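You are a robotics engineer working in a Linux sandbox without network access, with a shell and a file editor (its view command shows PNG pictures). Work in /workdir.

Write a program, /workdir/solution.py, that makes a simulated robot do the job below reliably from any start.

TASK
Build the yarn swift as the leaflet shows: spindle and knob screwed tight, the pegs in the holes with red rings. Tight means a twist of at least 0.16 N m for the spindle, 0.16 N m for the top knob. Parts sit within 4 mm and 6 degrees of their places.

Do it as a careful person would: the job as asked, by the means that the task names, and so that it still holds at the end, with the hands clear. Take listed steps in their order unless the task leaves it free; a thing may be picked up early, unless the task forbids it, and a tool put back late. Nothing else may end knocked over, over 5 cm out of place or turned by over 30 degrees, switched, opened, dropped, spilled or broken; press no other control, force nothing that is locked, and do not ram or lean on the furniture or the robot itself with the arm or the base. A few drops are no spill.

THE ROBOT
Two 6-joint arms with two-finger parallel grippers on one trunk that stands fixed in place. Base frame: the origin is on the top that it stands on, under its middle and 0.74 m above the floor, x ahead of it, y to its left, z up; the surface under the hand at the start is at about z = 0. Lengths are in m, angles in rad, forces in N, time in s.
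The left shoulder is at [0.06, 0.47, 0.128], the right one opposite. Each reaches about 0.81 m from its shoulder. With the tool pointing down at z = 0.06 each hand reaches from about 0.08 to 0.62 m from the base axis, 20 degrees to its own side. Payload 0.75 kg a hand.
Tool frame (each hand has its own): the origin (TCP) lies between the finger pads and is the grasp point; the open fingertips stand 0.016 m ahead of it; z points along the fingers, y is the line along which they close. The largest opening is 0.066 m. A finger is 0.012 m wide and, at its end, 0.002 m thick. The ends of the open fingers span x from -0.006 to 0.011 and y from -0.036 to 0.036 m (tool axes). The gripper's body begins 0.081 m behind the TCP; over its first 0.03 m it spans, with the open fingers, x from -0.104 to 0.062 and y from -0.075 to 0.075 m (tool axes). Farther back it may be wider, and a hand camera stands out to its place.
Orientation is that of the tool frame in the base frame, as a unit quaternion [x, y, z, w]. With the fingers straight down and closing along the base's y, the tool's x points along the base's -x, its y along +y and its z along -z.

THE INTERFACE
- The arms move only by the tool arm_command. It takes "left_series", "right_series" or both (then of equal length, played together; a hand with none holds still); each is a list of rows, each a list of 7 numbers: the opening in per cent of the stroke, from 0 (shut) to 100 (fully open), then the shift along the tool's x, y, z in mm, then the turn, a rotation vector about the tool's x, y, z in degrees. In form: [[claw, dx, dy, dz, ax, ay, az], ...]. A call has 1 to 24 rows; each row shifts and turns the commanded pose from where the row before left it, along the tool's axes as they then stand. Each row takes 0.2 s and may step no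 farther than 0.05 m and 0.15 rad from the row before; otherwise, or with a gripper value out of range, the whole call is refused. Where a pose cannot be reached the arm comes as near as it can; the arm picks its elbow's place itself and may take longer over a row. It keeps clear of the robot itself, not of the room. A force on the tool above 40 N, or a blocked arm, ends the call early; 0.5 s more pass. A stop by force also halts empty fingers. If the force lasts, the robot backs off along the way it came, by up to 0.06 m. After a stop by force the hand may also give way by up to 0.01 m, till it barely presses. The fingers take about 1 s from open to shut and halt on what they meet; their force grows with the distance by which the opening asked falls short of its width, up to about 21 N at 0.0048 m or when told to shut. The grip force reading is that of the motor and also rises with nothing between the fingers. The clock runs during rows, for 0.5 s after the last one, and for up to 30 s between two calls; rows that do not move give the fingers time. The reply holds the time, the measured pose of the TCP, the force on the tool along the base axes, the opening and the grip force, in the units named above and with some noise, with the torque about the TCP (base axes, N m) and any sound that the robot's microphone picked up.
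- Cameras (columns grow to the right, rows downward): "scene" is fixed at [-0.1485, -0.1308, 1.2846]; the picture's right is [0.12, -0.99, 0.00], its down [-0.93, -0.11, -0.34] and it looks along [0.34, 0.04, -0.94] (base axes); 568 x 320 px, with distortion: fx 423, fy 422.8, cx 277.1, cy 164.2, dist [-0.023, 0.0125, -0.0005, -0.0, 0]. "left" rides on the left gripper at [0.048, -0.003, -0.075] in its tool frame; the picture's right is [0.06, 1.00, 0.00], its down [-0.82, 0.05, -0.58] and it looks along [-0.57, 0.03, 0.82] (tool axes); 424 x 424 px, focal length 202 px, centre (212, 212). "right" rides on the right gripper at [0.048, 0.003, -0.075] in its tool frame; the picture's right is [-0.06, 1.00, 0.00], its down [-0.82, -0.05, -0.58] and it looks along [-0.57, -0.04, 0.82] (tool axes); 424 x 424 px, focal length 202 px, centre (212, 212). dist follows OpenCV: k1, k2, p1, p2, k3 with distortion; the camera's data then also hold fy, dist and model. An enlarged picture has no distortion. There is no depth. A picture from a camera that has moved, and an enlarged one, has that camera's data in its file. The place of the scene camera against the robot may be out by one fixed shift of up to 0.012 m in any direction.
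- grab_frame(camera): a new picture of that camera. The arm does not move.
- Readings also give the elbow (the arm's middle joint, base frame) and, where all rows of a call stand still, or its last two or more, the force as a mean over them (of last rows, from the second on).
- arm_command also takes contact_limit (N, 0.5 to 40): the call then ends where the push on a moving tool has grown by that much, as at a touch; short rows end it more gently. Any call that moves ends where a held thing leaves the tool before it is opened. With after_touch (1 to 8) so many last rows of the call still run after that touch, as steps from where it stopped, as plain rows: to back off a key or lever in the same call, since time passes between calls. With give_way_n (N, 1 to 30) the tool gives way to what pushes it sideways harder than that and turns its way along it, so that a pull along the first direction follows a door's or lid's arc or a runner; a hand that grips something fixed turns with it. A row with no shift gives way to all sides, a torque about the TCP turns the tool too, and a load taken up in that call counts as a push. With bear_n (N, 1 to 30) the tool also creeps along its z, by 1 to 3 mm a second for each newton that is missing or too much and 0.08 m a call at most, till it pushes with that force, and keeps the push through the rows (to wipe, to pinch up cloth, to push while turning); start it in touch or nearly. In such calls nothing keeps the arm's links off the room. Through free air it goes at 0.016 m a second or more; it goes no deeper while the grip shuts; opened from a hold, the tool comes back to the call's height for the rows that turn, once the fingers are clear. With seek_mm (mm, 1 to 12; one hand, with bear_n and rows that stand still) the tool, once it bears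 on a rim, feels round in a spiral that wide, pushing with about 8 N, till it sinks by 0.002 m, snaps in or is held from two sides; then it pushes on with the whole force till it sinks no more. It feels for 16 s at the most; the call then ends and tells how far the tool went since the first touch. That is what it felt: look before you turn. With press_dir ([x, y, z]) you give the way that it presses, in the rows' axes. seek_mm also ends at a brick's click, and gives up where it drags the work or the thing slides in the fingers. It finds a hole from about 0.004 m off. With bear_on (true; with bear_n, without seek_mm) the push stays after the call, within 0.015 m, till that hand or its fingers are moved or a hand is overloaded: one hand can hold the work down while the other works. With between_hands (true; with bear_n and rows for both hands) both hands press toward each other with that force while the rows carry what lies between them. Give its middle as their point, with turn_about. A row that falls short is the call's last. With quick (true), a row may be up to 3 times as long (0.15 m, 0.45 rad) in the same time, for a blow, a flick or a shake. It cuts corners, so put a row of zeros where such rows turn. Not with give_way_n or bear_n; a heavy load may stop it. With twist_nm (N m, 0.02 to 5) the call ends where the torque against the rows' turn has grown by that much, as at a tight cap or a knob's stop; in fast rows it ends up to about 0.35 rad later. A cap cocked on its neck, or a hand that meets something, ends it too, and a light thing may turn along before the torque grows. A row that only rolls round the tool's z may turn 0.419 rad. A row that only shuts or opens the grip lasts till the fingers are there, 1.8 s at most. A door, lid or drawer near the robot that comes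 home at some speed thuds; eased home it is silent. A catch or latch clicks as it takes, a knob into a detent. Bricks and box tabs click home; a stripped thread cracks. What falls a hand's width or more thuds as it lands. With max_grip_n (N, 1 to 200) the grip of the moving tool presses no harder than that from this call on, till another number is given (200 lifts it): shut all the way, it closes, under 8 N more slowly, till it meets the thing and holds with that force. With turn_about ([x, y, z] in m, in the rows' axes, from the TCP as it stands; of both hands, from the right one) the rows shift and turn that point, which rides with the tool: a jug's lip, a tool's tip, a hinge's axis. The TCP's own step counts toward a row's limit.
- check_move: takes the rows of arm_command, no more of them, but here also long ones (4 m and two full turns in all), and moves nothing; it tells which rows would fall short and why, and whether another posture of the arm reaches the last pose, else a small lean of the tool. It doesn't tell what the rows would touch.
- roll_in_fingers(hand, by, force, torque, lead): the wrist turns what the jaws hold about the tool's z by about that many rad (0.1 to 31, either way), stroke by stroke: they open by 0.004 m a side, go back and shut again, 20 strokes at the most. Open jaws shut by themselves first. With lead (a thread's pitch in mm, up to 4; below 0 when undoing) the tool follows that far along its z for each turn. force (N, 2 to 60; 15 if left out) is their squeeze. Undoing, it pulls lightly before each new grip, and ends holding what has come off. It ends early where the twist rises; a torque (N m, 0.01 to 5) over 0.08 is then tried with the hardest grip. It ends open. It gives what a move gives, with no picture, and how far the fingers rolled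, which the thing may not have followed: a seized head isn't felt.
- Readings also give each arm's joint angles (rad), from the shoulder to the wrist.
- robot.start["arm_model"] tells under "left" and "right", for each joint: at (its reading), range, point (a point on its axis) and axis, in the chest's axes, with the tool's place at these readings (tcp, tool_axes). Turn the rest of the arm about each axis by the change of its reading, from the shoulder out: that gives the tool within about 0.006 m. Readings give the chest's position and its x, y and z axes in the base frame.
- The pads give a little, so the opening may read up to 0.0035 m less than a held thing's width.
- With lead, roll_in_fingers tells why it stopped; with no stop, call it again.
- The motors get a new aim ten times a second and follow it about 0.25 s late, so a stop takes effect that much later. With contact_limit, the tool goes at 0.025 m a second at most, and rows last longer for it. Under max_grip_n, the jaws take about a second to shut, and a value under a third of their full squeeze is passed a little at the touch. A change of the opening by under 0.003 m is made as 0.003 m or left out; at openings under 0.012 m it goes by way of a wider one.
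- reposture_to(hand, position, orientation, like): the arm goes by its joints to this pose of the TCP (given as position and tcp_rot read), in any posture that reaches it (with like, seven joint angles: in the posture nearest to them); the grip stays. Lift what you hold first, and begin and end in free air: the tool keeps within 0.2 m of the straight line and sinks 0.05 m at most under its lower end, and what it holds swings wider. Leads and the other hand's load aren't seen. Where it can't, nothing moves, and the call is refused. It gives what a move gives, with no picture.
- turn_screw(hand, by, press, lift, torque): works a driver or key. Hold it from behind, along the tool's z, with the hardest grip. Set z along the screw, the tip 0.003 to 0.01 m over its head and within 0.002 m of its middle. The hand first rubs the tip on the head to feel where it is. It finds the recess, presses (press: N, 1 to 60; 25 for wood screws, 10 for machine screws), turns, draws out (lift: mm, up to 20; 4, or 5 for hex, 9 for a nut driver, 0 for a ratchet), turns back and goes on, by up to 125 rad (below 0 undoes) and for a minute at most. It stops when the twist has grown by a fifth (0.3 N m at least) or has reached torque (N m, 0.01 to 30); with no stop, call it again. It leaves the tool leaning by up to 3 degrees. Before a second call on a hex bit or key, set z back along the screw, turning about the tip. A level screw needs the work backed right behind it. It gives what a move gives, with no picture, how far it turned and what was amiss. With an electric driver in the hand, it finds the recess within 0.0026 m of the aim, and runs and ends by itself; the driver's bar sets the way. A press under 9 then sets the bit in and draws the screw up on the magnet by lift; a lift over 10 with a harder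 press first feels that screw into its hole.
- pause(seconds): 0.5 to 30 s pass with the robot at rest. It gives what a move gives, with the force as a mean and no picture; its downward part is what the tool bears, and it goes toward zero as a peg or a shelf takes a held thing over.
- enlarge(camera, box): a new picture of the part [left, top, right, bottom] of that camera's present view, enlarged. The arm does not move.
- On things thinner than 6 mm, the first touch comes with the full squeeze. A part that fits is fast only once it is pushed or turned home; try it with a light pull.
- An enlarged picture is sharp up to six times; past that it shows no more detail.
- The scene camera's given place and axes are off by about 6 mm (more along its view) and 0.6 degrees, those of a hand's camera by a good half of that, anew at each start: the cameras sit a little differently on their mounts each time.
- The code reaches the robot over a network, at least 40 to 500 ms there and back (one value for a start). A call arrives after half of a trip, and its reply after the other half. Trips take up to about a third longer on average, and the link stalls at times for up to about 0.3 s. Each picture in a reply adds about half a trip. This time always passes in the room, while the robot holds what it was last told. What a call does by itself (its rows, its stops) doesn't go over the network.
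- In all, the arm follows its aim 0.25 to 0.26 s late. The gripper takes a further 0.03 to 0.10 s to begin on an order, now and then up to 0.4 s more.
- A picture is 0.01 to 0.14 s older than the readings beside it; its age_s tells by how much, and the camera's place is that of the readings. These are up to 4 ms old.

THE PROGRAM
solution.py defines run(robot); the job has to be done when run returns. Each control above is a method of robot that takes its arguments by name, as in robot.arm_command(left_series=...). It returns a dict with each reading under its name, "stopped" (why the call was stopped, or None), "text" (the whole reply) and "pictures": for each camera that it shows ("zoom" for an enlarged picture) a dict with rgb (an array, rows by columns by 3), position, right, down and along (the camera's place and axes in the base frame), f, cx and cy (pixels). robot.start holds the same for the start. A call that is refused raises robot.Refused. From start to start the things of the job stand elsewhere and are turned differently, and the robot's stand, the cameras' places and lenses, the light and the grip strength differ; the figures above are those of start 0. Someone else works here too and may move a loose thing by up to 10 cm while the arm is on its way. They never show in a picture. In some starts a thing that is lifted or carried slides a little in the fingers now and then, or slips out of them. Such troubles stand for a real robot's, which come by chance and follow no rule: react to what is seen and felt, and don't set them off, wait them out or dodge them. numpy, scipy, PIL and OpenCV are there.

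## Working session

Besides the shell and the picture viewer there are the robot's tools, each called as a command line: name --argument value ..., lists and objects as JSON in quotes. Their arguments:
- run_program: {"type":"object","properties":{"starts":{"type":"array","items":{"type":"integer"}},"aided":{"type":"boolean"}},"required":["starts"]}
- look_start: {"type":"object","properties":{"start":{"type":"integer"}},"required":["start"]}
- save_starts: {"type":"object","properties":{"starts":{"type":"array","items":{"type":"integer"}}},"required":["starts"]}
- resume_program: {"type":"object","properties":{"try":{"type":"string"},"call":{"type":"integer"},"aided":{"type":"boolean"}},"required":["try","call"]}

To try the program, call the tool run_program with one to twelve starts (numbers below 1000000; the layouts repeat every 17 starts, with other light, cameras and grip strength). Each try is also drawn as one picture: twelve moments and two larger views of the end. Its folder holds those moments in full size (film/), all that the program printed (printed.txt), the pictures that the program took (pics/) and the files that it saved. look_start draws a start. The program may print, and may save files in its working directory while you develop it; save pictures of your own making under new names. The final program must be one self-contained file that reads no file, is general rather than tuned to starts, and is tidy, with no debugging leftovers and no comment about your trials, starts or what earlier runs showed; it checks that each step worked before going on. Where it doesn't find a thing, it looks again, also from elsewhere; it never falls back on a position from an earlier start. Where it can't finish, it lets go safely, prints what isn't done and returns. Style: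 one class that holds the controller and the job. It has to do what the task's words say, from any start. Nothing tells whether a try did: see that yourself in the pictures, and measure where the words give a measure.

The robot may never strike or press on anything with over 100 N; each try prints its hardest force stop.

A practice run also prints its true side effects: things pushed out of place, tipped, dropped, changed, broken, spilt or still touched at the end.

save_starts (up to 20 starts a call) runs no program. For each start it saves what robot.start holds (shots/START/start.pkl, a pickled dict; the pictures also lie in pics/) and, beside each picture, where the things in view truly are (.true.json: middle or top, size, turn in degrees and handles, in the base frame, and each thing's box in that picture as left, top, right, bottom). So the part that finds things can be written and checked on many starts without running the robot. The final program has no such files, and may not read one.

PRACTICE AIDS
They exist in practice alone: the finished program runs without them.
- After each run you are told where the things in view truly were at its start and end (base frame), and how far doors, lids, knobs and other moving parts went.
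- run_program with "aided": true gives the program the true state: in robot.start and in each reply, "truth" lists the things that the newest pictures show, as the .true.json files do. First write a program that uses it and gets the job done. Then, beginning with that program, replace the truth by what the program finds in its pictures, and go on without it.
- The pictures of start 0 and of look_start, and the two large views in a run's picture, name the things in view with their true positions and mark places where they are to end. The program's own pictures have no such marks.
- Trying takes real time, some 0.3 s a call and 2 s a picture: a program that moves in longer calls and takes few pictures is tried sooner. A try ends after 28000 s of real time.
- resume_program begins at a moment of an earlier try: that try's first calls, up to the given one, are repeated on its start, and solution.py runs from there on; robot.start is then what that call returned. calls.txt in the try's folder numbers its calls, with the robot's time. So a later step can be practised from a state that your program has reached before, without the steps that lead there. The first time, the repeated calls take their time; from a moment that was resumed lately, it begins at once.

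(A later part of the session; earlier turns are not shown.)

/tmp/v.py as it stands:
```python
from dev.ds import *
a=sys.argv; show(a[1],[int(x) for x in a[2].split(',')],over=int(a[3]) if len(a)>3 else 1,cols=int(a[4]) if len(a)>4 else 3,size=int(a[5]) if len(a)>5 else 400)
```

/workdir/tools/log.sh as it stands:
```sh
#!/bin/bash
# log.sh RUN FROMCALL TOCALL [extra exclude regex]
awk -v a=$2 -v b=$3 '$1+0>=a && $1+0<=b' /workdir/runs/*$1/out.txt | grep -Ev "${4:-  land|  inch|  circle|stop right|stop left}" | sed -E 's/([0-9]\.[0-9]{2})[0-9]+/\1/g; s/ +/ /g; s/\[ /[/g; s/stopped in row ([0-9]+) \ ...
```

run_program --starts '[171,173,174,175,176,177,178,180,183,184,185,186]'

```text
start 171: the program ran to its end; ended at 2598 s after 1064 calls; force stops 0; side effects: none; picture: runs/046_start171/film.png
truly, at the start (base frame, m): swift foot middle [0.269, -0.144, 0.017], turned -108.0 degrees; thick washer middle [0.099, -0.085, 0.004], turned 175.0 degrees; pale arm middle [0.426, -0.11, 0.021], turned -93.0 degrees; dark arm middle [0.488, -0.342, 0.016], turned 91.0 degrees; yarn peg middle [0.297, 0.117, 0.061], turned 99.0 degrees; yarn peg middle [0.313, 0.018, 0.061], turned 99.0 degrees; yarn peg middle [0.258, -0.303, 0.061], turned 114.0 degrees; yarn peg middle [0.298, -0.395, 0.061], turned 114.0 degrees; spindle middle [0.406, 0.176, 0.015], turned 12.0 degrees; top knob middle [0.37, -0.432, 0.012], turned 13.0 degrees; spindle rack middle [0.305, 0.068, 0.012], turned -81.0 degrees; peg holder middle [0.278, -0.349, 0.012], turned -66.0 degrees; arm rest middle [0.458, -0.111, 0.006], turned -93.0 degrees; leaflet middle [0.632, -0.157, 0.133], turned -92.0 degrees
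truly, at the end (base frame, m): swift foot middle [0.271, -0.191, 0.017], turned -134.0 degrees; pale arm middle [0.271, -0.191, 0.073], turned 125.0 degrees; dark arm middle [0.271, -0.19, 0.073], turned -145.0 degrees; yarn peg middle [0.149, -0.277, 0.119], turned 179.0 degrees; yarn peg middle [0.394, -0.103, 0.119], turned 94.0 degrees; yarn peg middle [0.185, -0.068, 0.119], turned -66.0 degrees; yarn peg middle [0.358, -0.313, 0.119], turned 110.0 degrees; spindle middle [0.271, -0.191, 0.059], turned -38.0 degrees; top knob middle [0.271, -0.191, 0.095], turned -177.0 degrees; iris middle [0.298, 0.53, 0.006], turned 90.0 degrees; eye white middle [0.298, 0.429, 0.006], turned -90.0 degrees; lid frame middle [0.413, 0.455, 0.015], turned -90.0 degrees; peg holder middle [0.275, -0.35, 0.012], turned -66.0 degrees; frame rest middle [0.413, 0.455, 0.005], turned -90.0 degrees; oval plate middle [0.346, 0.73, 0.026], turned -90.0 degrees; thumb nut middle [0.503, 0.56, 0.006], turned 90.0 degrees
While putting on the spindle: the spindle is no longer where it was
While putting on the spindle: the spindle does not find its thread
While tightening the spindle: injected after advance
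While putting on the washer: the washer does not go into its place
While putting on the pale arm: injected after last_look
While putting on the dark arm: injected after last_look
While putting on the knob: injected after inspect
While putting on the knob: the knob does not find its thread

start 173: the program ran to its end; ended at 3039 s after 1265 calls; force stops 0; side effects: none; picture: runs/046_start173/film.png
truly, at the start (base frame, m): swift foot middle [0.199, -0.082, 0.017], turned -98.0 degrees; thick washer middle [0.413, 0.193, 0.004], turned 162.0 degrees; pale arm middle [0.322, -0.142, 0.021], turned -92.0 degrees; dark arm middle [0.386, -0.145, 0.021], turned -92.0 degrees; yarn peg middle [0.121, 0.148, 0.061], turned 111.0 degrees; yarn peg middle [0.157, 0.055, 0.061], turned 111.0 degrees; yarn peg middle [0.228, -0.22, 0.061], turned 93.0 degrees; yarn peg middle [0.232, -0.32, 0.061], turned 93.0 degrees; spindle middle [0.136, 0.278, 0.015], turned 35.0 degrees; top knob middle [0.141, -0.213, 0.012], turned -96.0 degrees; leaflet middle [0.546, -0.073, 0.133], turned -92.0 degrees; spindle rack middle [0.139, 0.101, 0.012], turned -69.0 degrees; peg holder middle [0.23, -0.27, 0.012], turned -87.0 degrees; arm rest middle [0.354, -0.143, 0.006], turned -92.0 degrees
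truly, at the end (base frame, m): swift foot middle [0.198, -0.108, 0.017], turned -98.0 degrees; pale arm middle [0.198, -0.108, 0.073], turned 34.0 degrees; dark arm middle [0.198, -0.108, 0.073], turned 124.0 degrees; yarn peg middle [0.281, -0.233, 0.119], turned 29.0 degrees; yarn peg middle [0.115, 0.016, 0.119], turned 0.0 degrees; yarn peg middle [0.322, -0.024, 0.119], turned 102.0 degrees; yarn peg middle [0.073, -0.192, 0.119], turned 133.0 degrees; spindle middle [0.198, -0.108, 0.059], turned -1.0 degrees; top knob middle [0.198, -0.108, 0.095], turned 17.0 degrees; lid frame middle [0.313, 0.555, 0.015], turned -90.0 degrees; frame rest middle [0.313, 0.555, 0.005], turned -90.0 degrees; eye white middle [0.198, 0.529, 0.006], turned -90.0 degrees; iris middle [0.198, 0.63, 0.006], turned 90.0 degrees; thumb nut middle [0.403, 0.6, 0.006], turned 90.0 degrees; thumb nut middle [0.403, 0.66, 0.006], turned 90.0 degrees; peg holder middle [0.228, -0.271, 0.012], turned -88.0 degrees
While putting on the pale arm: the pale arm does not go into its place
While putting on the pale arm: the pale arm swung round in the fingers
While putting on the knob: the knob does not find its thread
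While putting on the knob: injected after sight
While tightening the knob: injected after last_look
While setting a peg in the dark arm: injected after last_look
While setting a peg in the dark arm: injected after sight
While setting a peg in the dark arm: injected after sight
While setting a peg in the dark arm: the peg slipped out of the right hand
While setting a peg in the dark arm: the peg is no longer where it was
While setting a peg in the dark arm: injected after sight

start 174: the program ran to its end; ended at 2630 s after 1165 calls; force stops 0; side effects: none; picture: runs/046_start174/film.png
truly, at the start (base frame, m): swift foot middle [0.196, -0.141, 0.017], turned 34.0 degrees; thick washer middle [0.399, 0.0, 0.004], turned -165.0 degrees; pale arm middle [0.335, -0.15, 0.021], turned -90.0 degrees; dark arm middle [0.399, -0.15, 0.021], turned -90.0 degrees; yarn peg middle [0.141, 0.115, 0.061], turned 95.0 degrees; yarn peg middle [0.15, 0.016, 0.061], turned 95.0 degrees; yarn peg middle [0.243, -0.313, 0.061], turned 100.0 degrees; yarn peg middle [0.261, -0.411, 0.061], turned 100.0 degrees; spindle middle [0.317, 0.138, 0.015], turned -80.0 degrees; top knob middle [0.143, -0.305, 0.012], turned -96.0 degrees; peg holder middle [0.252, -0.362, 0.012], turned -80.0 degrees; spindle rack middle [0.146, 0.066, 0.012], turned -85.0 degrees; arm rest middle [0.367, -0.15, 0.006], turned -90.0 degrees; leaflet middle [0.536, -0.162, 0.133], turned -92.0 degrees
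truly, at the end (base frame, m): swift foot middle [0.189, -0.156, 0.017], turned 30.0 degrees; pale arm middle [0.189, -0.156, 0.073], turned -144.0 degrees; dark arm middle [0.189, -0.156, 0.073], turned -54.0 degrees; yarn peg middle [0.277, -0.277, 0.119], turned 8.0 degrees; yarn peg middle [0.31, -0.069, 0.119], turned 46.0 degrees; yarn peg middle [0.1, -0.036, 0.119], turned -34.0 degrees; yarn peg middle [0.067, -0.244, 0.119], turned -177.0 degrees; spindle middle [0.189, -0.156, 0.059], turned 1.0 degrees; top knob middle [0.189, -0.156, 0.095], turned 50.0 degrees; lid frame middle [0.313, 0.455, 0.015], turned -90.0 degrees; iris middle [0.198, 0.53, 0.006], turned 90.0 degrees; frame rest middle [0.313, 0.455, 0.005], turned -90.0 degrees; eye white middle [0.198, 0.429, 0.006], turned -90.0 degrees; thumb nut middle [0.403, 0.56, 0.006], turned 90.0 degrees; thumb nut middle [0.403, 0.5, 0.006], turned 90.0 degrees; peg holder middle [0.252, -0.363, 0.012], turned -80.0 degrees
While putting on the spindle: injected miss
While putting on the spindle: injected after inspect
While putting on the spindle: injected after inspect
While putting on the spindle: injected after inspect
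While putting on the washer: injected after last_look
While putting on the knob: injected after inspect
While setting a peg in the pale arm: injected after sight

start 175: the program ran to its end; ended at 2822 s after 1172 calls; force stops 0; side effects: none; picture: runs/046_start175/film.png
truly, at the start (base frame, m): swift foot middle [0.27, -0.147, 0.017], turned -121.0 degrees; thick washer middle [0.247, 0.202, 0.004], turned -102.0 degrees; pale arm middle [0.449, -0.144, 0.021], turned -91.0 degrees; dark arm middle [0.513, -0.145, 0.021], turned -91.0 degrees; yarn peg middle [0.318, 0.115, 0.061], turned 104.0 degrees; yarn peg middle [0.342, 0.018, 0.061], turned 104.0 degrees; yarn peg middle [0.302, -0.34, 0.061], turned 80.0 degrees; yarn peg middle [0.285, -0.438, 0.061], turned 80.0 degrees; spindle middle [0.442, 0.183, 0.015], turned -88.0 degrees; top knob middle [0.18, -0.525, 0.012], turned 132.0 degrees; spindle rack middle [0.33, 0.067, 0.012], turned -76.0 degrees; arm rest middle [0.481, -0.144, 0.006], turned -91.0 degrees; peg holder middle [0.294, -0.389, 0.012], turned -100.0 degrees; leaflet middle [0.645, -0.15, 0.133], turned -90.0 degrees; eye white middle [0.298, 0.429, 0.006], turned -90.0 degrees; lid frame middle [0.413, 0.455, 0.015], turned -90.0 degrees
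truly, at the end (base frame, m): swift foot middle [0.278, -0.169, 0.017], turned -133.0 degrees; thick washer middle [0.278, -0.168, 0.06], turned -15.0 degrees; pale arm middle [0.278, -0.169, 0.073], turned -73.0 degrees; dark arm middle [0.279, -0.169, 0.073], turned 18.0 degrees; yarn peg middle [0.421, -0.123, 0.119], turned 7.0 degrees; yarn peg middle [0.136, -0.214, 0.119], turned 7.0 degrees; yarn peg middle [0.321, -0.312, 0.119], turned 141.0 degrees; yarn peg middle [0.236, -0.025, 0.119], turned 94.0 degrees; spindle middle [0.278, -0.169, 0.059], turned 151.0 degrees; top knob middle [0.278, -0.169, 0.095], turned 35.0 degrees; iris middle [0.298, 0.53, 0.006], turned 90.0 degrees; eye white middle [0.298, 0.429, 0.006], turned -90.0 degrees; peg holder middle [0.292, -0.389, 0.012], turned -100.0 degrees; lid frame middle [0.413, 0.455, 0.015], turned -90.0 degrees; frame rest middle [0.413, 0.455, 0.005], turned -90.0 degrees; thumb nut middle [0.503, 0.56, 0.006], turned 90.0 degrees
While putting on the spindle: the spindle does not find its thread
While tightening the spindle: injected after land
While putting on the knob: injected miss
While putting on the knob: injected after land
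While putting on the knob: injected after inspect
While tightening the knob: injected after advance
While setting a peg in the dark arm: injected after sight

start 176: the program ran to its end; ended at 2705 s after 1076 calls; force stops 0; side effects: none; picture: runs/046_start176/film.png
truly, at the start (base frame, m): swift foot middle [0.234, -0.088, 0.017], turned -93.0 degrees; thick washer middle [0.535, 0.091, 0.004], turned 118.0 degrees; pale arm middle [0.358, -0.064, 0.021], turned -92.0 degrees; dark arm middle [0.422, -0.066, 0.021], turned -92.0 degrees; yarn peg middle [0.187, 0.191, 0.061], turned 101.0 degrees; yarn peg middle [0.206, 0.093, 0.061], turned 101.0 degrees; yarn peg middle [0.21, -0.269, 0.061], turned 113.0 degrees; yarn peg middle [0.249, -0.361, 0.061], turned 113.0 degrees; spindle middle [0.361, 0.175, 0.015], turned -104.0 degrees; top knob middle [0.369, -0.418, 0.012], turned -24.0 degrees; spindle rack middle [0.196, 0.142, 0.012], turned -79.0 degrees; arm rest middle [0.39, -0.065, 0.006], turned -92.0 degrees; peg holder middle [0.229, -0.315, 0.012], turned -67.0 degrees; leaflet middle [0.586, -0.223, 0.133], turned -92.0 degrees
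truly, at the end (base frame, m): swift foot middle [0.232, -0.11, 0.017], turned -98.0 degrees; pale arm middle [0.232, -0.11, 0.073], turned -137.0 degrees; dark arm middle [0.232, -0.11, 0.073], turned -47.0 degrees; yarn peg middle [0.342, -0.007, 0.119], turned 120.0 degrees; yarn peg middle [0.334, -0.219, 0.119], turned 55.0 degrees; yarn peg middle [0.13, 0.0, 0.119], turned -81.0 degrees; yarn peg middle [0.123, -0.212, 0.119], turned 143.0 degrees; spindle middle [0.232, -0.11, 0.059], turned -62.0 degrees; iris middle [0.248, 0.58, 0.006], turned 90.0 degrees; eye white middle [0.248, 0.479, 0.006], turned -90.0 degrees; lid frame middle [0.363, 0.505, 0.015], turned -90.0 degrees; frame rest middle [0.363, 0.505, 0.005], turned -90.0 degrees; peg holder middle [0.228, -0.317, 0.012], turned -68.0 degrees; oval plate middle [0.296, 0.78, 0.026], turned -90.0 degrees; leaflet middle [0.594, 0.78, 0.133], turned -90.0 degrees
While putting on the washer: injected after inspect
While putting on the pale arm: the pale arm does not go into its place
While putting on the pale arm: injected after sight
While putting on the knob: injected miss
While putting on the knob: injected after inspect
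While setting a peg in the pale arm: injected miss
While setting a peg in the pale arm: injected after inspect
While setting a peg in the pale arm: the left arm can't get to its goal

start 177: the program ran to its end; ended at 2539 s after 1184 calls; force stops 0; side effects: none; picture: runs/046_start177/film.png
truly, at the start (base frame, m): swift foot middle [0.188, -0.125, 0.017], turned 165.0 degrees; thick washer middle [0.279, 0.287, 0.004], turned 112.0 degrees; pale arm middle [0.399, -0.111, 0.021], turned -91.0 degrees; dark arm middle [0.462, -0.112, 0.021], turned -91.0 degrees; yarn peg middle [0.287, 0.157, 0.061], turned 106.0 degrees; yarn peg middle [0.315, 0.061, 0.061], turned 106.0 degrees; yarn peg middle [0.303, -0.291, 0.061], turned 95.0 degrees; yarn peg middle [0.311, -0.391, 0.061], turned 95.0 degrees; spindle middle [0.3, 0.002, 0.015], turned -9.0 degrees; top knob middle [0.223, -0.329, 0.012], turned 34.0 degrees; spindle rack middle [0.301, 0.109, 0.012], turned -74.0 degrees; arm rest middle [0.43, -0.111, 0.006], turned -91.0 degrees; peg holder middle [0.307, -0.341, 0.012], turned -85.0 degrees; leaflet middle [0.595, -0.1, 0.133], turned -90.0 degrees
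truly, at the end (base frame, m): swift foot middle [0.191, -0.16, 0.017], turned 131.0 degrees; pale arm middle [0.191, -0.16, 0.073], turned -101.0 degrees; dark arm middle [0.191, -0.16, 0.073], turned -11.0 degrees; yarn peg middle [0.044, -0.133, 0.119], turned -179.0 degrees; yarn peg middle [0.339, -0.187, 0.119], turned 66.0 degrees; yarn peg middle [0.164, -0.307, 0.119], turned 133.0 degrees; yarn peg middle [0.219, -0.012, 0.119], turned 113.0 degrees; spindle middle [0.191, -0.16, 0.059], turned 167.0 degrees; top knob middle [0.191, -0.16, 0.095], turned 82.0 degrees; iris middle [0.248, 0.58, 0.006], turned 90.0 degrees; eye white middle [0.248, 0.479, 0.006], turned -90.0 degrees; lid frame middle [0.363, 0.505, 0.015], turned -90.0 degrees; frame rest middle [0.363, 0.505, 0.005], turned -90.0 degrees; peg holder middle [0.306, -0.341, 0.012], turned -85.0 degrees; thumb nut middle [0.453, 0.55, 0.006], turned 90.0 degrees; thumb nut middle [0.453, 0.61, 0.006], turned 90.0 degrees
While putting on the spindle: injected after advance
While putting on the spindle: injected after inspect
While putting on the spindle: the spindle does not find its thread
While putting on the spindle: the spindle does not find its thread
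While putting on the spindle: injected after inspect
While putting on the spindle: injected after sight
While putting on the spindle: injected after inspect
While putting on the washer: the washer is no longer where it was
While putting on the washer: the washer slipped out of the left hand
While putting on the washer: injected after land
While putting on the washer: the washer slipped out of the left hand
While setting a peg in the dark arm: the right fingers missed the peg

start 178: the program ran to its end; ended at 1708 s after 794 calls; force stops 0; side effects: none; picture: runs/046_start178/film.png
truly, at the start (base frame, m): swift foot middle [0.314, -0.141, 0.017], turned 175.0 degrees; thick washer middle [0.165, -0.046, 0.004], turned -35.0 degrees; pale arm middle [0.438, -0.134, 0.021], turned -89.0 degrees; dark arm middle [0.502, -0.134, 0.021], turned -89.0 degrees; yarn peg middle [0.343, 0.118, 0.061], turned 91.0 degrees; yarn peg middle [0.345, 0.018, 0.061], turned 91.0 degrees; yarn peg middle [0.269, -0.268, 0.061], turned 91.0 degrees; yarn peg middle [0.272, -0.368, 0.061], turned 91.0 degrees; spindle middle [0.302, 0.226, 0.015], turned -44.0 degrees; top knob middle [0.457, -0.382, 0.012], turned 104.0 degrees; spindle rack middle [0.344, 0.068, 0.012], turned -89.0 degrees; peg holder middle [0.271, -0.318, 0.012], turned -89.0 degrees; arm rest middle [0.47, -0.134, 0.006], turned -89.0 degrees; leaflet middle [0.641, -0.14, 0.133], turned -91.0 degrees; eye white middle [0.298, 0.429, 0.006], turned -90.0 degrees; lid frame middle [0.413, 0.455, 0.015], turned -90.0 degrees
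truly, at the end (base frame, m): swift foot middle [0.313, -0.161, 0.017], turned 163.0 degrees; thick washer middle [0.314, -0.162, 0.06], turned 22.0 degrees; pale arm middle [0.313, -0.161, 0.073], turned -71.0 degrees; dark arm middle [0.313, -0.161, 0.073], turned -161.0 degrees; yarn peg middle [0.171, -0.211, 0.119], turned 104.0 degrees; yarn peg middle [0.454, -0.111, 0.119], turned 79.0 degrees; yarn peg middle [0.265, -0.02, 0.119], turned 142.0 degrees; yarn peg middle [0.362, -0.303, 0.119], turned 97.0 degrees; spindle middle [0.313, -0.161, 0.059], turned -87.0 degrees; top knob middle [0.313, -0.161, 0.095], turned -66.0 degrees; iris middle [0.298, 0.53, 0.006], turned 90.0 degrees; eye white middle [0.298, 0.429, 0.006], turned -90.0 degrees; lid frame middle [0.413, 0.455, 0.015], turned -90.0 degrees; frame rest middle [0.413, 0.455, 0.005], turned -90.0 degrees; oval plate middle [0.346, 0.73, 0.026], turned -90.0 degrees; peg holder middle [0.269, -0.32, 0.012], turned -88.0 degrees
While putting on the dark arm: injected after last_look
While setting a peg in the dark arm: injected after travel

start 180: the program ran to its end; ended at 2754 s after 1207 calls; force stops 0; side effects: none; picture: runs/046_start180/film.png
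truly, at the start (base frame, m): swift foot middle [0.162, -0.055, 0.017], turned -73.0 degrees; thick washer middle [0.373, 0.206, 0.004], turned 163.0 degrees; pale arm middle [0.339, -0.043, 0.021], turned -91.0 degrees; dark arm middle [0.403, -0.044, 0.021], turned -91.0 degrees; yarn peg middle [0.251, 0.214, 0.061], turned 96.0 degrees; yarn peg middle [0.263, 0.115, 0.061], turned 96.0 degrees; yarn peg middle [0.231, -0.236, 0.061], turned 86.0 degrees; yarn peg middle [0.223, -0.336, 0.061], turned 86.0 degrees; spindle middle [0.195, 0.235, 0.015], turned 137.0 degrees; arm rest middle [0.371, -0.044, 0.006], turned -91.0 degrees; spindle rack middle [0.257, 0.164, 0.012], turned -84.0 degrees; leaflet middle [0.541, -0.053, 0.133], turned -89.0 degrees; peg holder middle [0.227, -0.286, 0.012], turned -94.0 degrees; lid frame middle [0.313, 0.555, 0.015], turned -90.0 degrees; frame rest middle [0.313, 0.555, 0.005], turned -90.0 degrees
truly, at the end (base frame, m): swift foot middle [0.19, -0.075, 0.017], turned -67.0 degrees; pale arm middle [0.19, -0.075, 0.073], turned 128.0 degrees; dark arm middle [0.19, -0.075, 0.073], turned -141.0 degrees; yarn peg middle [0.099, 0.044, 0.119], turned -18.0 degrees; yarn peg middle [0.308, 0.018, 0.119], turned 96.0 degrees; yarn peg middle [0.073, -0.169, 0.119], turned -172.0 degrees; yarn peg middle [0.282, -0.194, 0.119], turned 94.0 degrees; spindle middle [0.19, -0.075, 0.059], turned 124.0 degrees; top knob middle [0.19, -0.075, 0.095], turned -56.0 degrees; lid frame middle [0.313, 0.555, 0.015], turned -90.0 degrees; frame rest middle [0.313, 0.555, 0.005], turned -90.0 degrees; eye white middle [0.198, 0.529, 0.006], turned -90.0 degrees; iris middle [0.198, 0.63, 0.006], turned 90.0 degrees; peg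 holder middle [0.227, -0.287, 0.012], turned -94.0 degrees
While putting on the spindle: injected after advance
While putting on the spindle: injected after last_look
While putting on the spindle: injected after inspect
While putting on the spindle: the spindle slipped out of the left hand
While putting on the spindle: the spindle does not find its thread
While putting on the washer: injected after advance
While putting on the washer: the washer does not go into its place
While putting on the dark arm: injected after advance
While putting on the knob: the knob does not find its thread

start 183: the program ran to its end; ended at 2602 s after 1086 calls; force stops 0; side effects: none; picture: runs/046_start183/film.png
truly, at the start (base frame, m): swift foot middle [0.292, -0.251, 0.017], turned -69.0 degrees; thick washer middle [0.182, 0.088, 0.004], turned 117.0 degrees; pale arm middle [0.431, -0.257, 0.021], turned -93.0 degrees; dark arm middle [0.495, -0.26, 0.021], turned -93.0 degrees; yarn peg middle [0.311, 0.041, 0.061], turned 77.0 degrees; yarn peg middle [0.289, -0.056, 0.061], turned 77.0 degrees; yarn peg middle [0.296, -0.415, 0.061], turned 77.0 degrees; yarn peg middle [0.274, -0.513, 0.061], turned 77.0 degrees; spindle middle [0.241, -0.052, 0.02], turned 177.0 degrees; top knob middle [0.189, -0.568, 0.012], turned -117.0 degrees; spindle rack middle [0.3, -0.008, 0.012], turned -103.0 degrees; peg holder middle [0.285, -0.464, 0.012], turned -103.0 degrees; arm rest middle [0.463, -0.258, 0.006], turned -93.0 degrees; lid frame middle [0.413, 0.355, 0.015], turned -90.0 degrees; frame rest middle [0.413, 0.355, 0.005], turned -90.0 degrees
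truly, at the end (base frame, m): swift foot middle [0.288, -0.278, 0.017], turned -74.0 degrees; thick washer middle [0.288, -0.278, 0.06], turned -151.0 degrees; pale arm middle [0.288, -0.278, 0.073], turned 69.0 degrees; dark arm middle [0.288, -0.278, 0.073], turned -21.0 degrees; yarn peg middle [0.147, -0.224, 0.119], turned 128.0 degrees; yarn peg middle [0.342, -0.139, 0.119], turned 73.0 degrees; yarn peg middle [0.427, -0.332, 0.119], turned -66.0 degrees; yarn peg middle [0.233, -0.418, 0.119], turned 114.0 degrees; spindle middle [0.288, -0.278, 0.059], turned -77.0 degrees; top knob middle [0.288, -0.278, 0.095], turned 111.0 degrees; peg holder middle [0.283, -0.464, 0.012], turned -103.0 degrees; oval plate middle [0.346, 0.63, 0.026], turned -90.0 degrees; iris middle [0.298, 0.43, 0.006], turned 90.0 degrees; eye white middle [0.298, 0.329, 0.006], turned -90.0 degrees; lid frame middle [0.413, 0.355, 0.015], turned -90.0 degrees; frame rest middle [0.413, 0.355, 0.005], turned -90.0 degrees
While putting on the pale arm: the pale arm slipped out of the right hand
While putting on the pale arm: the pale arm slipped out of the right hand
While putting on the pale arm: injected miss
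While putting on the pale arm: injected after inspect
While putting on the pale arm: injected after inspect
While putting on the pale arm: the pale arm does not go into its place
While putting on the pale arm: injected after inspect
While putting on the dark arm: injected after sight
While putting on the knob: injected after sight

start 184: the program ran to its end; ended at 2976 s after 1102 calls; force stops 0; side effects: none; picture: runs/046_start184/film.png
truly, at the start (base frame, m): swift foot middle [0.196, -0.1, 0.017], turned -76.0 degrees; pale arm middle [0.369, -0.12, 0.021], turned -87.0 degrees; dark arm middle [0.47, -0.046, 0.015], turned -87.0 degrees; yarn peg middle [0.288, 0.16, 0.061], turned 90.0 degrees; yarn peg middle [0.288, 0.06, 0.061], turned 90.0 degrees; yarn peg middle [0.293, -0.276, 0.061], turned 90.0 degrees; yarn peg middle [0.293, -0.376, 0.061], turned 90.0 degrees; spindle middle [0.214, 0.082, 0.015], turned -153.0 degrees; top knob middle [0.082, -0.237, 0.012], turned -12.0 degrees; spindle rack middle [0.288, 0.11, 0.012], turned -90.0 degrees; arm rest middle [0.401, -0.118, 0.006], turned -87.0 degrees; peg holder middle [0.293, -0.326, 0.012], turned -90.0 degrees; leaflet middle [0.596, -0.104, 0.133], turned -89.0 degrees
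truly, at the end (base frame, m): swift foot middle [0.217, -0.131, 0.017], turned -91.0 degrees; thick washer middle [0.217, -0.131, 0.06], turned 85.0 degrees; pale arm middle [0.217, -0.131, 0.073], turned 174.0 degrees; dark arm middle [0.217, -0.131, 0.073], turned -96.0 degrees; yarn peg middle [0.232, 0.019, 0.119], turned 51.0 degrees; yarn peg middle [0.203, -0.28, 0.119], turned 74.0 degrees; yarn peg middle [0.366, -0.147, 0.119], turned 102.0 degrees; yarn peg middle [0.068, -0.115, 0.119], turned -130.0 degrees; spindle middle [0.217, -0.131, 0.059], turned -74.0 degrees; top knob middle [0.217, -0.131, 0.095], turned 56.0 degrees; iris middle [0.248, 0.58, 0.006], turned 90.0 degrees; eye white middle [0.248, 0.479, 0.006], turned -90.0 degrees; lid frame middle [0.363, 0.505, 0.015], turned -90.0 degrees; frame rest middle [0.363, 0.505, 0.005], turned -90.0 degrees; thumb nut middle [0.453, 0.55, 0.006], turned 90.0 degrees; thumb nut middle [0.453, 0.61, 0.006], turned 90.0 degrees
While tightening the spindle: injected miss
While putting on the dark arm: the dark arm is no longer where it was
While setting a peg in the dark arm: injected after sight
While setting a peg in the dark arm: injected after sight
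While setting a peg in the dark arm: injected after land

start 185: the program ran to its end; ended at 2347 s after 1037 calls; force stops 0; side effects: none; picture: runs/046_start185/film.png
truly, at the start (base frame, m): swift foot middle [0.243, -0.271, 0.017], turned -157.0 degrees; thick washer middle [0.304, 0.178, 0.004], turned 71.0 degrees; pale arm middle [0.428, -0.31, 0.021], turned -98.0 degrees; dark arm middle [0.492, -0.318, 0.021], turned -98.0 degrees; yarn peg middle [0.237, 0.017, 0.061], turned 112.0 degrees; yarn peg middle [0.274, -0.076, 0.061], turned 112.0 degrees; yarn peg middle [0.316, -0.429, 0.061], turned 86.0 degrees; yarn peg middle [0.309, -0.528, 0.061], turned 86.0 degrees; spindle middle [0.415, 0.131, 0.015], turned 2.0 degrees; top knob middle [0.19, -0.589, 0.012], turned -79.0 degrees; lid frame middle [0.413, 0.355, 0.015], turned -90.0 degrees; iris middle [0.298, 0.43, 0.006], turned 90.0 degrees; thumb nut middle [0.503, 0.46, 0.006], turned 90.0 degrees; frame rest middle [0.413, 0.355, 0.005], turned -90.0 degrees; thumb nut middle [0.503, 0.4, 0.006], turned 90.0 degrees; oval plate middle [0.346, 0.63, 0.026], turned -90.0 degrees
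truly, at the end (base frame, m): swift foot middle [0.233, -0.305, 0.017], turned 14.0 degrees; thick washer middle [0.232, -0.305, 0.06], turned 106.0 degrees; pale arm middle [0.233, -0.305, 0.073], turned -104.0 degrees; dark arm middle [0.232, -0.305, 0.073], turned 166.0 degrees; yarn peg middle [0.087, -0.269, 0.119], turned 91.0 degrees; yarn peg middle [0.378, -0.341, 0.119], turned 164.0 degrees; yarn peg middle [0.269, -0.16, 0.119], turned 139.0 degrees; yarn peg middle [0.196, -0.451, 0.119], turned -98.0 degrees; top knob middle [0.233, -0.305, 0.095], turned 98.0 degrees; peg holder middle [0.311, -0.479, 0.012], turned -94.0 degrees; oval plate middle [0.346, 0.63, 0.026], turned -90.0 degrees; iris middle [0.298, 0.43, 0.006], turned 90.0 degrees; eye white middle [0.298, 0.329, 0.006], turned -90.0 degrees; lid frame middle [0.413, 0.355, 0.015], turned -90.0 degrees; frame rest middle [0.413, 0.355, 0.005], turned -90.0 degrees; thumb nut middle [0.503, 0.46, 0.006], turned 90.0 degrees
While putting on the pale arm: the pale arm does not go into its place
While putting on the pale arm: the pale arm swung round in the fingers
While putting on the knob: the right fingers missed the knob
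While setting a peg in the pale arm: injected after sight
While setting a peg in the pale arm: injected after sight
While setting a peg in the dark arm: injected after last_look
While setting a peg in the dark arm: injected after watch_peg
While setting a peg in the dark arm: injected after sight

start 186: the program ran to its end; ended at 4066 s after 1516 calls; force stops 0; side effects: swift peg is still touched; picture: runs/046_start186/film.png
truly, at the start (base frame, m): swift foot middle [0.23, -0.111, 0.017], turned -1.0 degrees; thick washer middle [0.378, 0.288, 0.004], turned 28.0 degrees; pale arm middle [0.375, -0.098, 0.021], turned -94.0 degrees; dark arm middle [0.429, -0.048, 0.021], turned -95.0 degrees; yarn peg middle [0.289, 0.116, 0.061], turned 83.0 degrees; yarn peg middle [0.276, 0.017, 0.061], turned 83.0 degrees; yarn peg middle [0.235, -0.251, 0.061], turned 101.0 degrees; yarn peg middle [0.254, -0.349, 0.061], turned 101.0 degrees; spindle middle [0.181, 0.137, 0.015], turned 11.0 degrees; top knob middle [0.258, -0.431, 0.012], turned 75.0 degrees; spindle rack middle [0.283, 0.067, 0.012], turned -97.0 degrees; peg holder middle [0.244, -0.3, 0.012], turned -79.0 degrees; arm rest middle [0.407, -0.1, 0.006], turned -94.0 degrees; leaflet middle [0.589, -0.107, 0.133], turned -92.0 degrees
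truly, at the end (base frame, m): swift foot middle [0.263, -0.163, 0.03], turned 26.0 degrees; pale arm middle [0.264, -0.153, 0.085], turned -108.0 degrees; dark arm middle [0.265, -0.153, 0.086], turned -17.0 degrees; yarn peg middle [0.412, -0.189, 0.127], turned 108.0 degrees; yarn peg middle [0.221, -0.283, 0.158], turned -96.0 degrees; yarn peg middle [0.311, -0.002, 0.103], turned 129.0 degrees; yarn peg middle [0.266, -0.543, 0.256], turned -165.0 degrees; spindle middle [0.264, -0.156, 0.071], turned -16.0 degrees; top knob middle [0.265, -0.149, 0.107], turned -95.0 degrees; lid frame middle [0.363, 0.505, 0.015], turned -90.0 degrees; eye white middle [0.248, 0.479, 0.006], turned -90.0 degrees; frame rest middle [0.363, 0.505, 0.005], turned -90.0 degrees; iris middle [0.248, 0.58, 0.006], turned 90.0 degrees; peg holder middle [0.243, -0.303, 0.012], turned -79.0 degrees; spindle rack middle [0.281, 0.062, 0.012], turned -97.0 degrees
While putting on the pale arm: injected after sight
While putting on the pale arm: injected after advance
While putting on the pale arm: injected miss
While putting on the pale arm: the pale arm does not go into its place
While setting a peg in the pale arm: injected after inspect
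While setting a peg in the pale arm: injected after land
While setting a peg in the pale arm: the right arm can't get to its goal
While setting a peg in the dark arm: the peg does not go into its hole
While setting a peg in the dark arm: the peg swung round in the fingers
While setting a peg in the dark arm: the swift can't be made out
While setting a peg in the dark arm: the swift can't be made out
While setting a peg in the dark arm: the swift can't be made out
While setting a peg in the dark arm: the swift can't be made out
While setting a peg in the dark arm: the swift can't be made out
While setting a peg in the dark arm: the swift can't be made out
```

```bash
cd /workdir; grep "=====\|TROUBLE\|CHAOS" runs/046_start186/out.txt | cut -c1-90 | tail -32; n=$(grep "=====" runs/046_start186/out.txt | grep "peg in the dark" | sed -n 2p | cut -d' ' -f1); tools/log.sh 046_start186 $n $((n+190)) "  inch"
```

```text
554 1358 ===== tightening the knob real 2046 cpu 266
662 1626 ===== setting a peg in the pale arm real 2503 cpu 272
704 1732 CHAOS inspect
704 1732 TROUBLE injected after inspect
704 1732 ===== setting a peg in the pale arm real 2619 cpu 279
719 1775 CHAOS empty hands
764 1888 ===== setting a peg in the pale arm real 2848 cpu 296
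814 2046 CHAOS land
814 2046 TROUBLE injected after land
816 2049 ===== setting a peg in the pale arm real 2991 cpu 305
837 2124 CHAOS empty hands
839 2137 TROUBLE the right arm can't get to its goal
839 2137 ===== setting a peg in the pale arm real 3128 cpu 311
868 2207 ===== setting a peg in the dark arm real 3249 cpu 320
926 2370 ===== setting a peg in the dark arm real 3426 cpu 333
1029 2634 TROUBLE the peg does not go into its hole
1029 2634 ===== setting a peg in the dark arm real 3873 cpu 368
1053 2727 CHAOS empty hands
1080 2794 TROUBLE the peg swung round in the fingers
1088 2809 ===== setting a peg in the dark arm real 4127 cpu 385
1166 3024 TROUBLE the swift can't be made out
1166 3024 ===== setting a peg in the dark arm real 4628 cpu 507
1236 3234 TROUBLE the swift can't be made out
1236 3234 ===== setting a peg in the dark arm real 5012 cpu 618
1306 3442 TROUBLE the swift can't be made out
1306 3442 ===== setting a peg in the dark arm real 5461 cpu 729
1376 3653 TROUBLE the swift can't be made out
1376 3653 ===== setting a peg in the dark arm real 5851 cpu 838
1446 3863 TROUBLE the swift can't be made out
1446 3863 ===== setting a peg in the dark arm real 6243 cpu 958
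1516 4066 TROUBLE the swift can't be made out
1516 4066 ===== setting a peg in the dark arm real 6588 cpu 1058
926 2370 ===== setting a peg in the dark arm real 3426 cpu 333
949 2444 swift 0.67 [0.16 0.05 -0.28 0.32]
954 2458 detect peg 0.62 [137.8 -258.7 8.4 15.7 88.3]
954 2458 way peg right right 3.1
958 2469 last look peg 0.68 [-0.32 0.81 0.53 0.47 1.43 0.02]
959 2472 land [0.12 0.59 0.27]
960 2474 reached [0.81 0.62 -0.55]
961 2476 gap peg 14.5
963 2478 in hand peg 0.65 [-0.51 -0.24 1.14 -0.04 -0. 0.01]
968 2490 in hand peg 0.6 [-0.79 -0.57 1.25 -0.55 0.03 0.04]
968 2490 sight 0.77 [-1.24 -0.6 2.09] [0.11 0.1 0.22]
969 2494 land [1.82 2.72 6.5 ]
970 2497 land [-0.1 -0.18 0.85]
972 2498 peg 0.75 0.67 [0.62 -0.14 -6.54] [-0.08 0.83 15.52]
974 2506 peg 0.74 0.68 [0.26 -0.64 -7.84] [0.06 0.98 15.64]
976 2514 peg 0.72 0.68 [-0.13 -1.02 -8.13] [1.89 -0.41 15.58]
981 2519 in hand peg 0.64 [0.61 0.21 0.79 0.54 -1.73 -0.02]
981 2519 sight 0.76 [-2.44 -1.59 0.97] [-0. 0.05 0.86]
982 2523 land [0.44 2.33 9.07]
983 2526 land [0.15 -0.21 1.51]
985 2527 peg 0.72 0.72 [-0.15 -0.57 -6.25] [0.52 0.21 15.62]
987 2535 peg 0.68 0.66 [-0.17 -0.61 -7.45] [-0.52 0.16 15.67]
989 2543 peg 0.75 0.71 [0.07 -0.36 -7.38] [0.95 -3.8 16.01]
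994 2548 in hand peg 0.63 [0.99 0.26 0.98 0.68 -2.36 -0.03]
994 2548 sight 0.76 [-1.66 -1.41 3.31] [0.3 0.21 0.68]
995 2553 land [0.16 2.59 8.56]
996 2556 land [-0.05 0.63 1.08]
998 2557 peg 0.72 0.7 [-0.1 -0.32 -7.26] [0.21 1.06 14.83]
1000 2565 peg 0.72 0.69 [-0.18 -0.28 -7.77] [2.17 -2.23 15.28]
1002 2572 peg 0.75 0.71 [0.45 0.1 -9.47] [-0.01 -3.23 16.29]
1007 2578 in hand peg 0.61 [0.56 0.18 0.84 0.56 -1.76 -0.02]
1007 2578 sight 0.72 [-2.1 -0.5 -6.8] [-2.03 -1.08 0.03]
1008 2583 land [0.73 1.86 9.47]
1009 2585 land [0.32 0.46 0.91]
1011 2587 peg 0.72 0.69 [1.28 -0.01 -3.19] [0.17 1.37 15.38]
1013 2594 peg 0.75 0.74 [-0.09 -0.7 -2.76] [0.36 0.54 15.71]
1015 2602 peg 0.71 0.68 [1.81 0.43 -3.61] [0.33 0.84 15.72]
1020 2606 in hand peg 0.64 [1.05 0.28 0.65 0.69 -2.43 -0.03]
1020 2606 sight 0.77 [-1.2 -0.92 0.7 ] [-0.03 0.06 0.21]
1021 2611 land [1.27 2.75 7.9 ]
1022 2613 land [-0.23 0.41 0.71]
1024 2615 peg 0.71 0.73 [0.2 -0.42 -6.11] [0.29 0.35 15.65]
1026 2622 peg 0.74 0.72 [0.28 -0.36 -8.3 ] [0.64 -1.82 16.01]
1028 2630 peg 0.74 0.73 [0.81 0.03 -8.24] [0.86 -2.38 16.02]
1029 2634 TROUBLE the peg does not go into its hole
1029 2634 ===== setting a peg in the dark arm real 3873 cpu 368
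1053 2727 swift 0.64 [-0.34 -1.95 -1.86 0.9 ]
1053 2727 CHAOS empty hands
1053 2727 relay peg [0.11 -0.17 0.01] right right
1070 2775 detect peg 0.59 [140.1 -218.9 8.2 -58.1 88.3]
1070 2775 way peg right right 2.8
1073 2783 last look peg 0.73 [2.79 -0.42 0.13 -0.15 -0.25 0. ]
1074 2786 land [-0.71 0.73 0.92]
1075 2789 land [0.54 0.14 -0.26]
1076 2791 reached [0.17 -0.06 -0.82]
1077 2792 gap peg 14.5
1080 2794 in hand peg 0.5 [-8.62 -0.18 10.22 0.37 95.91 0.33]
1080 2794 TROUBLE the peg swung round in the fingers
1088 2809 ===== setting a peg in the dark arm real 4127 cpu 385
1103 2852 swift 0.2 [5.04 -1.47 2.88 58.64]
1103 2852 swift 0.32 [18.97 -32.86 2.56 43.78]
1106 2869 swift 0.18 [3.17 -1.32 1.75 59.47]
1108 2874 swift 0.32 [18.34 -33.69 3.69 44.13]
1111 2897 swift 0.17 [5.33 -2.09 1.76 55.93]
```

View /workdir/runs/046_start186/film.png

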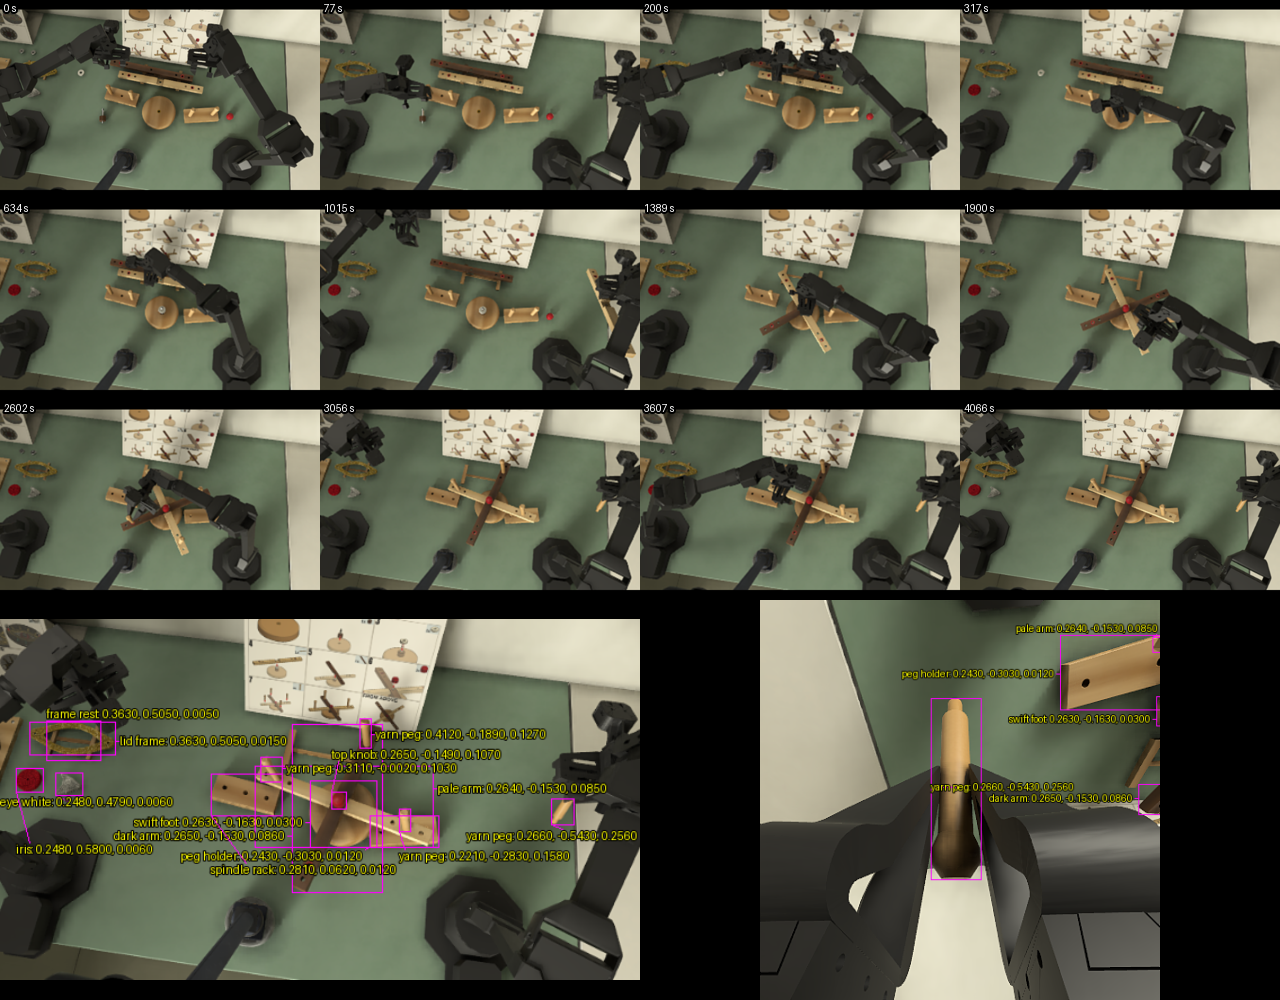

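```bash
cd /workdir && awk '$1>=1054 && $1<=1090' runs/046_start186/replies.txt | cut -c1-210; ls runs/046_start186/p | sort -n | awk -F. '$1>=1045 && $1<=1104' | tr '\n' ' '; tools/py /tmp/v.py 046_start186 1066,1069,1073,1079,1080,1100 1
```

```text
1054 arm_command 2739.4 ('left', [0.3891, 0.4248, 0.3491], [2.9, 0.1, 3.3], [-0.06, -0.03, -0.09], 0.066) []
1055 arm_command 2743.0 ('left', [0.2656, 0.5355, 0.285], [2.4, 0.4, 1.9], [0.05, 0.03, -0.05], 0.066) []
1056 arm_command 2754.2 ('right', [0.1475, -0.237, 0.0545], [0.0, -0.5, 0.4], [0.01, -0.04, 0.09], 0.0145) []
1057 arm_command 2755.4 ('right', [0.1449, -0.2312, 0.0521], [1.3, -0.7, 1.1], [0.01, 0.02, 0.08], 0.0145) []
1058 arm_command 2757.0 ('right', [0.1441, -0.2323, 0.0268], [0.8, -0.6, 1.5], [-0.01, 0.02, 0.02], 0.0145) []
1059 arm_command 2758.2 ('right', [0.1449, -0.2321, 0.0236], [1.4, -1.2, 1.7], [-0.04, 0.05, 0.02], 0.0145) []
1060 arm_command 2759.4 ('right', [0.1448, -0.232, 0.0209], [1.4, 0.7, 1.3], [-0.03, 0.06, 0.03], 0.0145) []
1061 arm_command 2760.4 ('right', [0.1447, -0.2311, 0.0186], [0.7, -1.7, 5.9], [-0.15, -0.01, -0.03], 0.0145) []
1062 arm_command 2761.5 ('right', [0.1447, -0.2305, 0.0178], [1.6, -4.7, 12.8], [-0.14, 0.07, -0.01], 0.0145) []
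1063 arm_command 2762.4 ('right', [0.1438, -0.2312, 0.0179], [0.5, 0.6, -1.6], [0.03, -0.04, -0.03], 0.0145) []
1064 arm_command 2763.7 ('right', [0.1436, -0.2318, 0.0177], [1.4, 0.2, -2.8], [0.04, -0.08, 0.03], 0.0325) []
1065 arm_command 2765.6 ('right', [0.1604, -0.2638, 0.0664], [-1.6, 0.1, -3.1], [0.03, -0.09, 0.01], 0.0325) []
1066 arm_command 2767.6 ('right', [0.1612, -0.2639, 0.0678], [0.9, 0.5, -1.9], [0.0, 0.04, 0.03], 0.066) []
1067 arm_command 2769.2 ('right', [0.1743, -0.2938, 0.0708], [0.4, 0.5, 1.3], [-0.04, -0.04, -0.06], 0.066) []
1068 enlarge None ['2.14 times; it has an f, cx and cy of its own']
1069 arm_command 2775.4 ('right', [0.225, -0.1819, 0.1527], [-0.4, 1.6, 0.7], [-0.06, 0.05, -0.06], 0.066) []
1070 enlarge None ['2.90 times; it has an f, cx and cy of its own']
1071 arm_command 2778.2 ('right', [0.2248, -0.1817, 0.1518], [0.8, 1.5, 1.3], [0.02, -0.08, -0.07], 0.0319) []
1072 arm_command 2783.1 ('right', [0.1616, -0.2592, 0.0706], [0.2, 1.3, 1.7], [-0.06, 0.05, 0.0], 0.0319) []
1073 enlarge None ['2.06 times; it has an f, cx and cy of its own']
1074 arm_command 2786.2 ('right', [0.1539, -0.2473, 0.049], [1.3, -0.2, 2.2], [-0.06, 0.07, -0.02], 0.0319) []
1075 arm_command 2788.6 ('right', [0.1551, -0.2479, 0.0478], [1.3, 0.1, 1.4], [0.0, 0.0, -0.02], 0.0319) []
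1076 arm_command 2790.8 ('right', [0.1447, -0.2312, 0.0207], [0.5, 0.5, 1.8], [-0.07, 0.04, 0.02], 0.0319) []
1077 arm_command 2792.2 ('right', [0.1442, -0.2308, 0.0201], [0.5, 0.3, 2.5], [-0.1, -0.08, -0.03], 0.0145) []
1078 arm_command 2794.2 ('right', [0.1439, -0.2351, 0.0547], [-0.2, 0.4, -2.2], [0.03, -0.07, 0.01], 0.0145) []
1079 enlarge None ['1.45 times; it has an f, cx and cy of its own']
1080 enlarge None ['1.02 times; it has an f, cx and cy of its own']
1081 arm_command 2798.9 ('right', [0.145, -0.2344, 0.0559], [0.8, 2.1, -1.6], [0.02, 0.02, -0.06], 0.0145) []
1082 arm_command 2800.5 ('right', [0.142, -0.2388, 0.0733], [-1.2, 0.1, -3.2], [0.04, -0.05, -0.02], 0.0145) []
1083 arm_command 2801.7 ('right', [0.142, -0.2396, 0.0733], [0.2, 0.9, -1.6], [-0.01, -0.06, -0.08], 0.0145) []
1084 arm_command 2803.3 ('right', [0.1431, -0.2443, 0.0901], [1.0, 0.0, -6.6], [-0.04, -0.09, -0.07], 0.0145) []
1085 arm_command 2804.3 ('right', [0.1431, -0.2456, 0.0898], [0.7, 1.6, -2.3], [-0.02, -0.06, -0.02], 0.0145) []
1086 arm_command 2805.9 ('right', [0.1428, -0.2492, 0.1065], [0.9, 0.7, -5.9], [-0.03, -0.08, -0.03], 0.0145) []
1087 arm_command 2807.0 ('right', [0.1434, -0.2505, 0.1062], [0.3, 2.1, -1.1], [-0.05, 0.01, -0.08], 0.0145) []
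1088 arm_command 2808.6 ('right', [0.1418, -0.255, 0.1235], [0.1, 0.0, -4.3], [-0.02, -0.1, -0.02], 0.0145) []
1089 pause 2810.4 []
1090 enlarge None ['1.72 times; it has an f, cx and cy of its own']
1052.pkl 1053.pkl 1068.pkl 1070.pkl 1073.pkl 1079.pkl 1080.pkl 1102.pkl 1103.pkl Traceback (most recent call last):
  File "/tmp/v.py", line 2, in <module>
    a=sys.argv; show(a[1],[int(x) for x in a[2].split(',')],over=int(a[3]) if len(a)>3 else 1,cols=int(a[4]) if len(a)>4 else 3,size=int(a[5]) if len(a)>5 else 400)
                ~~~~^^^^^^^^^^^^^^^^^^^^^^^^^^^^^^^^^^^^^^^^^^^^^^^^^^^^^^^^^^^^^^^^^^^^^^^^^^^^^^^^^^^^^^^^^^^^^^^^^^^^^^^^^^^^^^^^^^^^^^^^^^^^^^^^^^^^^^^^^^^^^^^^
  File "/workdir/dev/ds.py", line 42, in show
    p=pic(run,n); ims.append(draw(p,[(SHAPES[k],T) for k,T in p.things] if over else [],scale))
  File "/workdir/dev/ds.py", line 38, in pic
    p=Record(**pickle.load(open(f'{d}/p/{n}.pkl','rb'))); p.rgb=cv2.imdecode(p.rgb,1); return tone(p)
                           ~~~~^^^^^^^^^^^^^^^^^^^^^^^
FileNotFoundError: [Errno 2] No such file or directory: '/workdir/runs/046_start186/p/1066.pkl'
```

```bash
cd /workdir && tools/py /tmp/v.py 046_start186 1053,1070,1073,1079,1080,1102 1
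```

```text
(no output)
```

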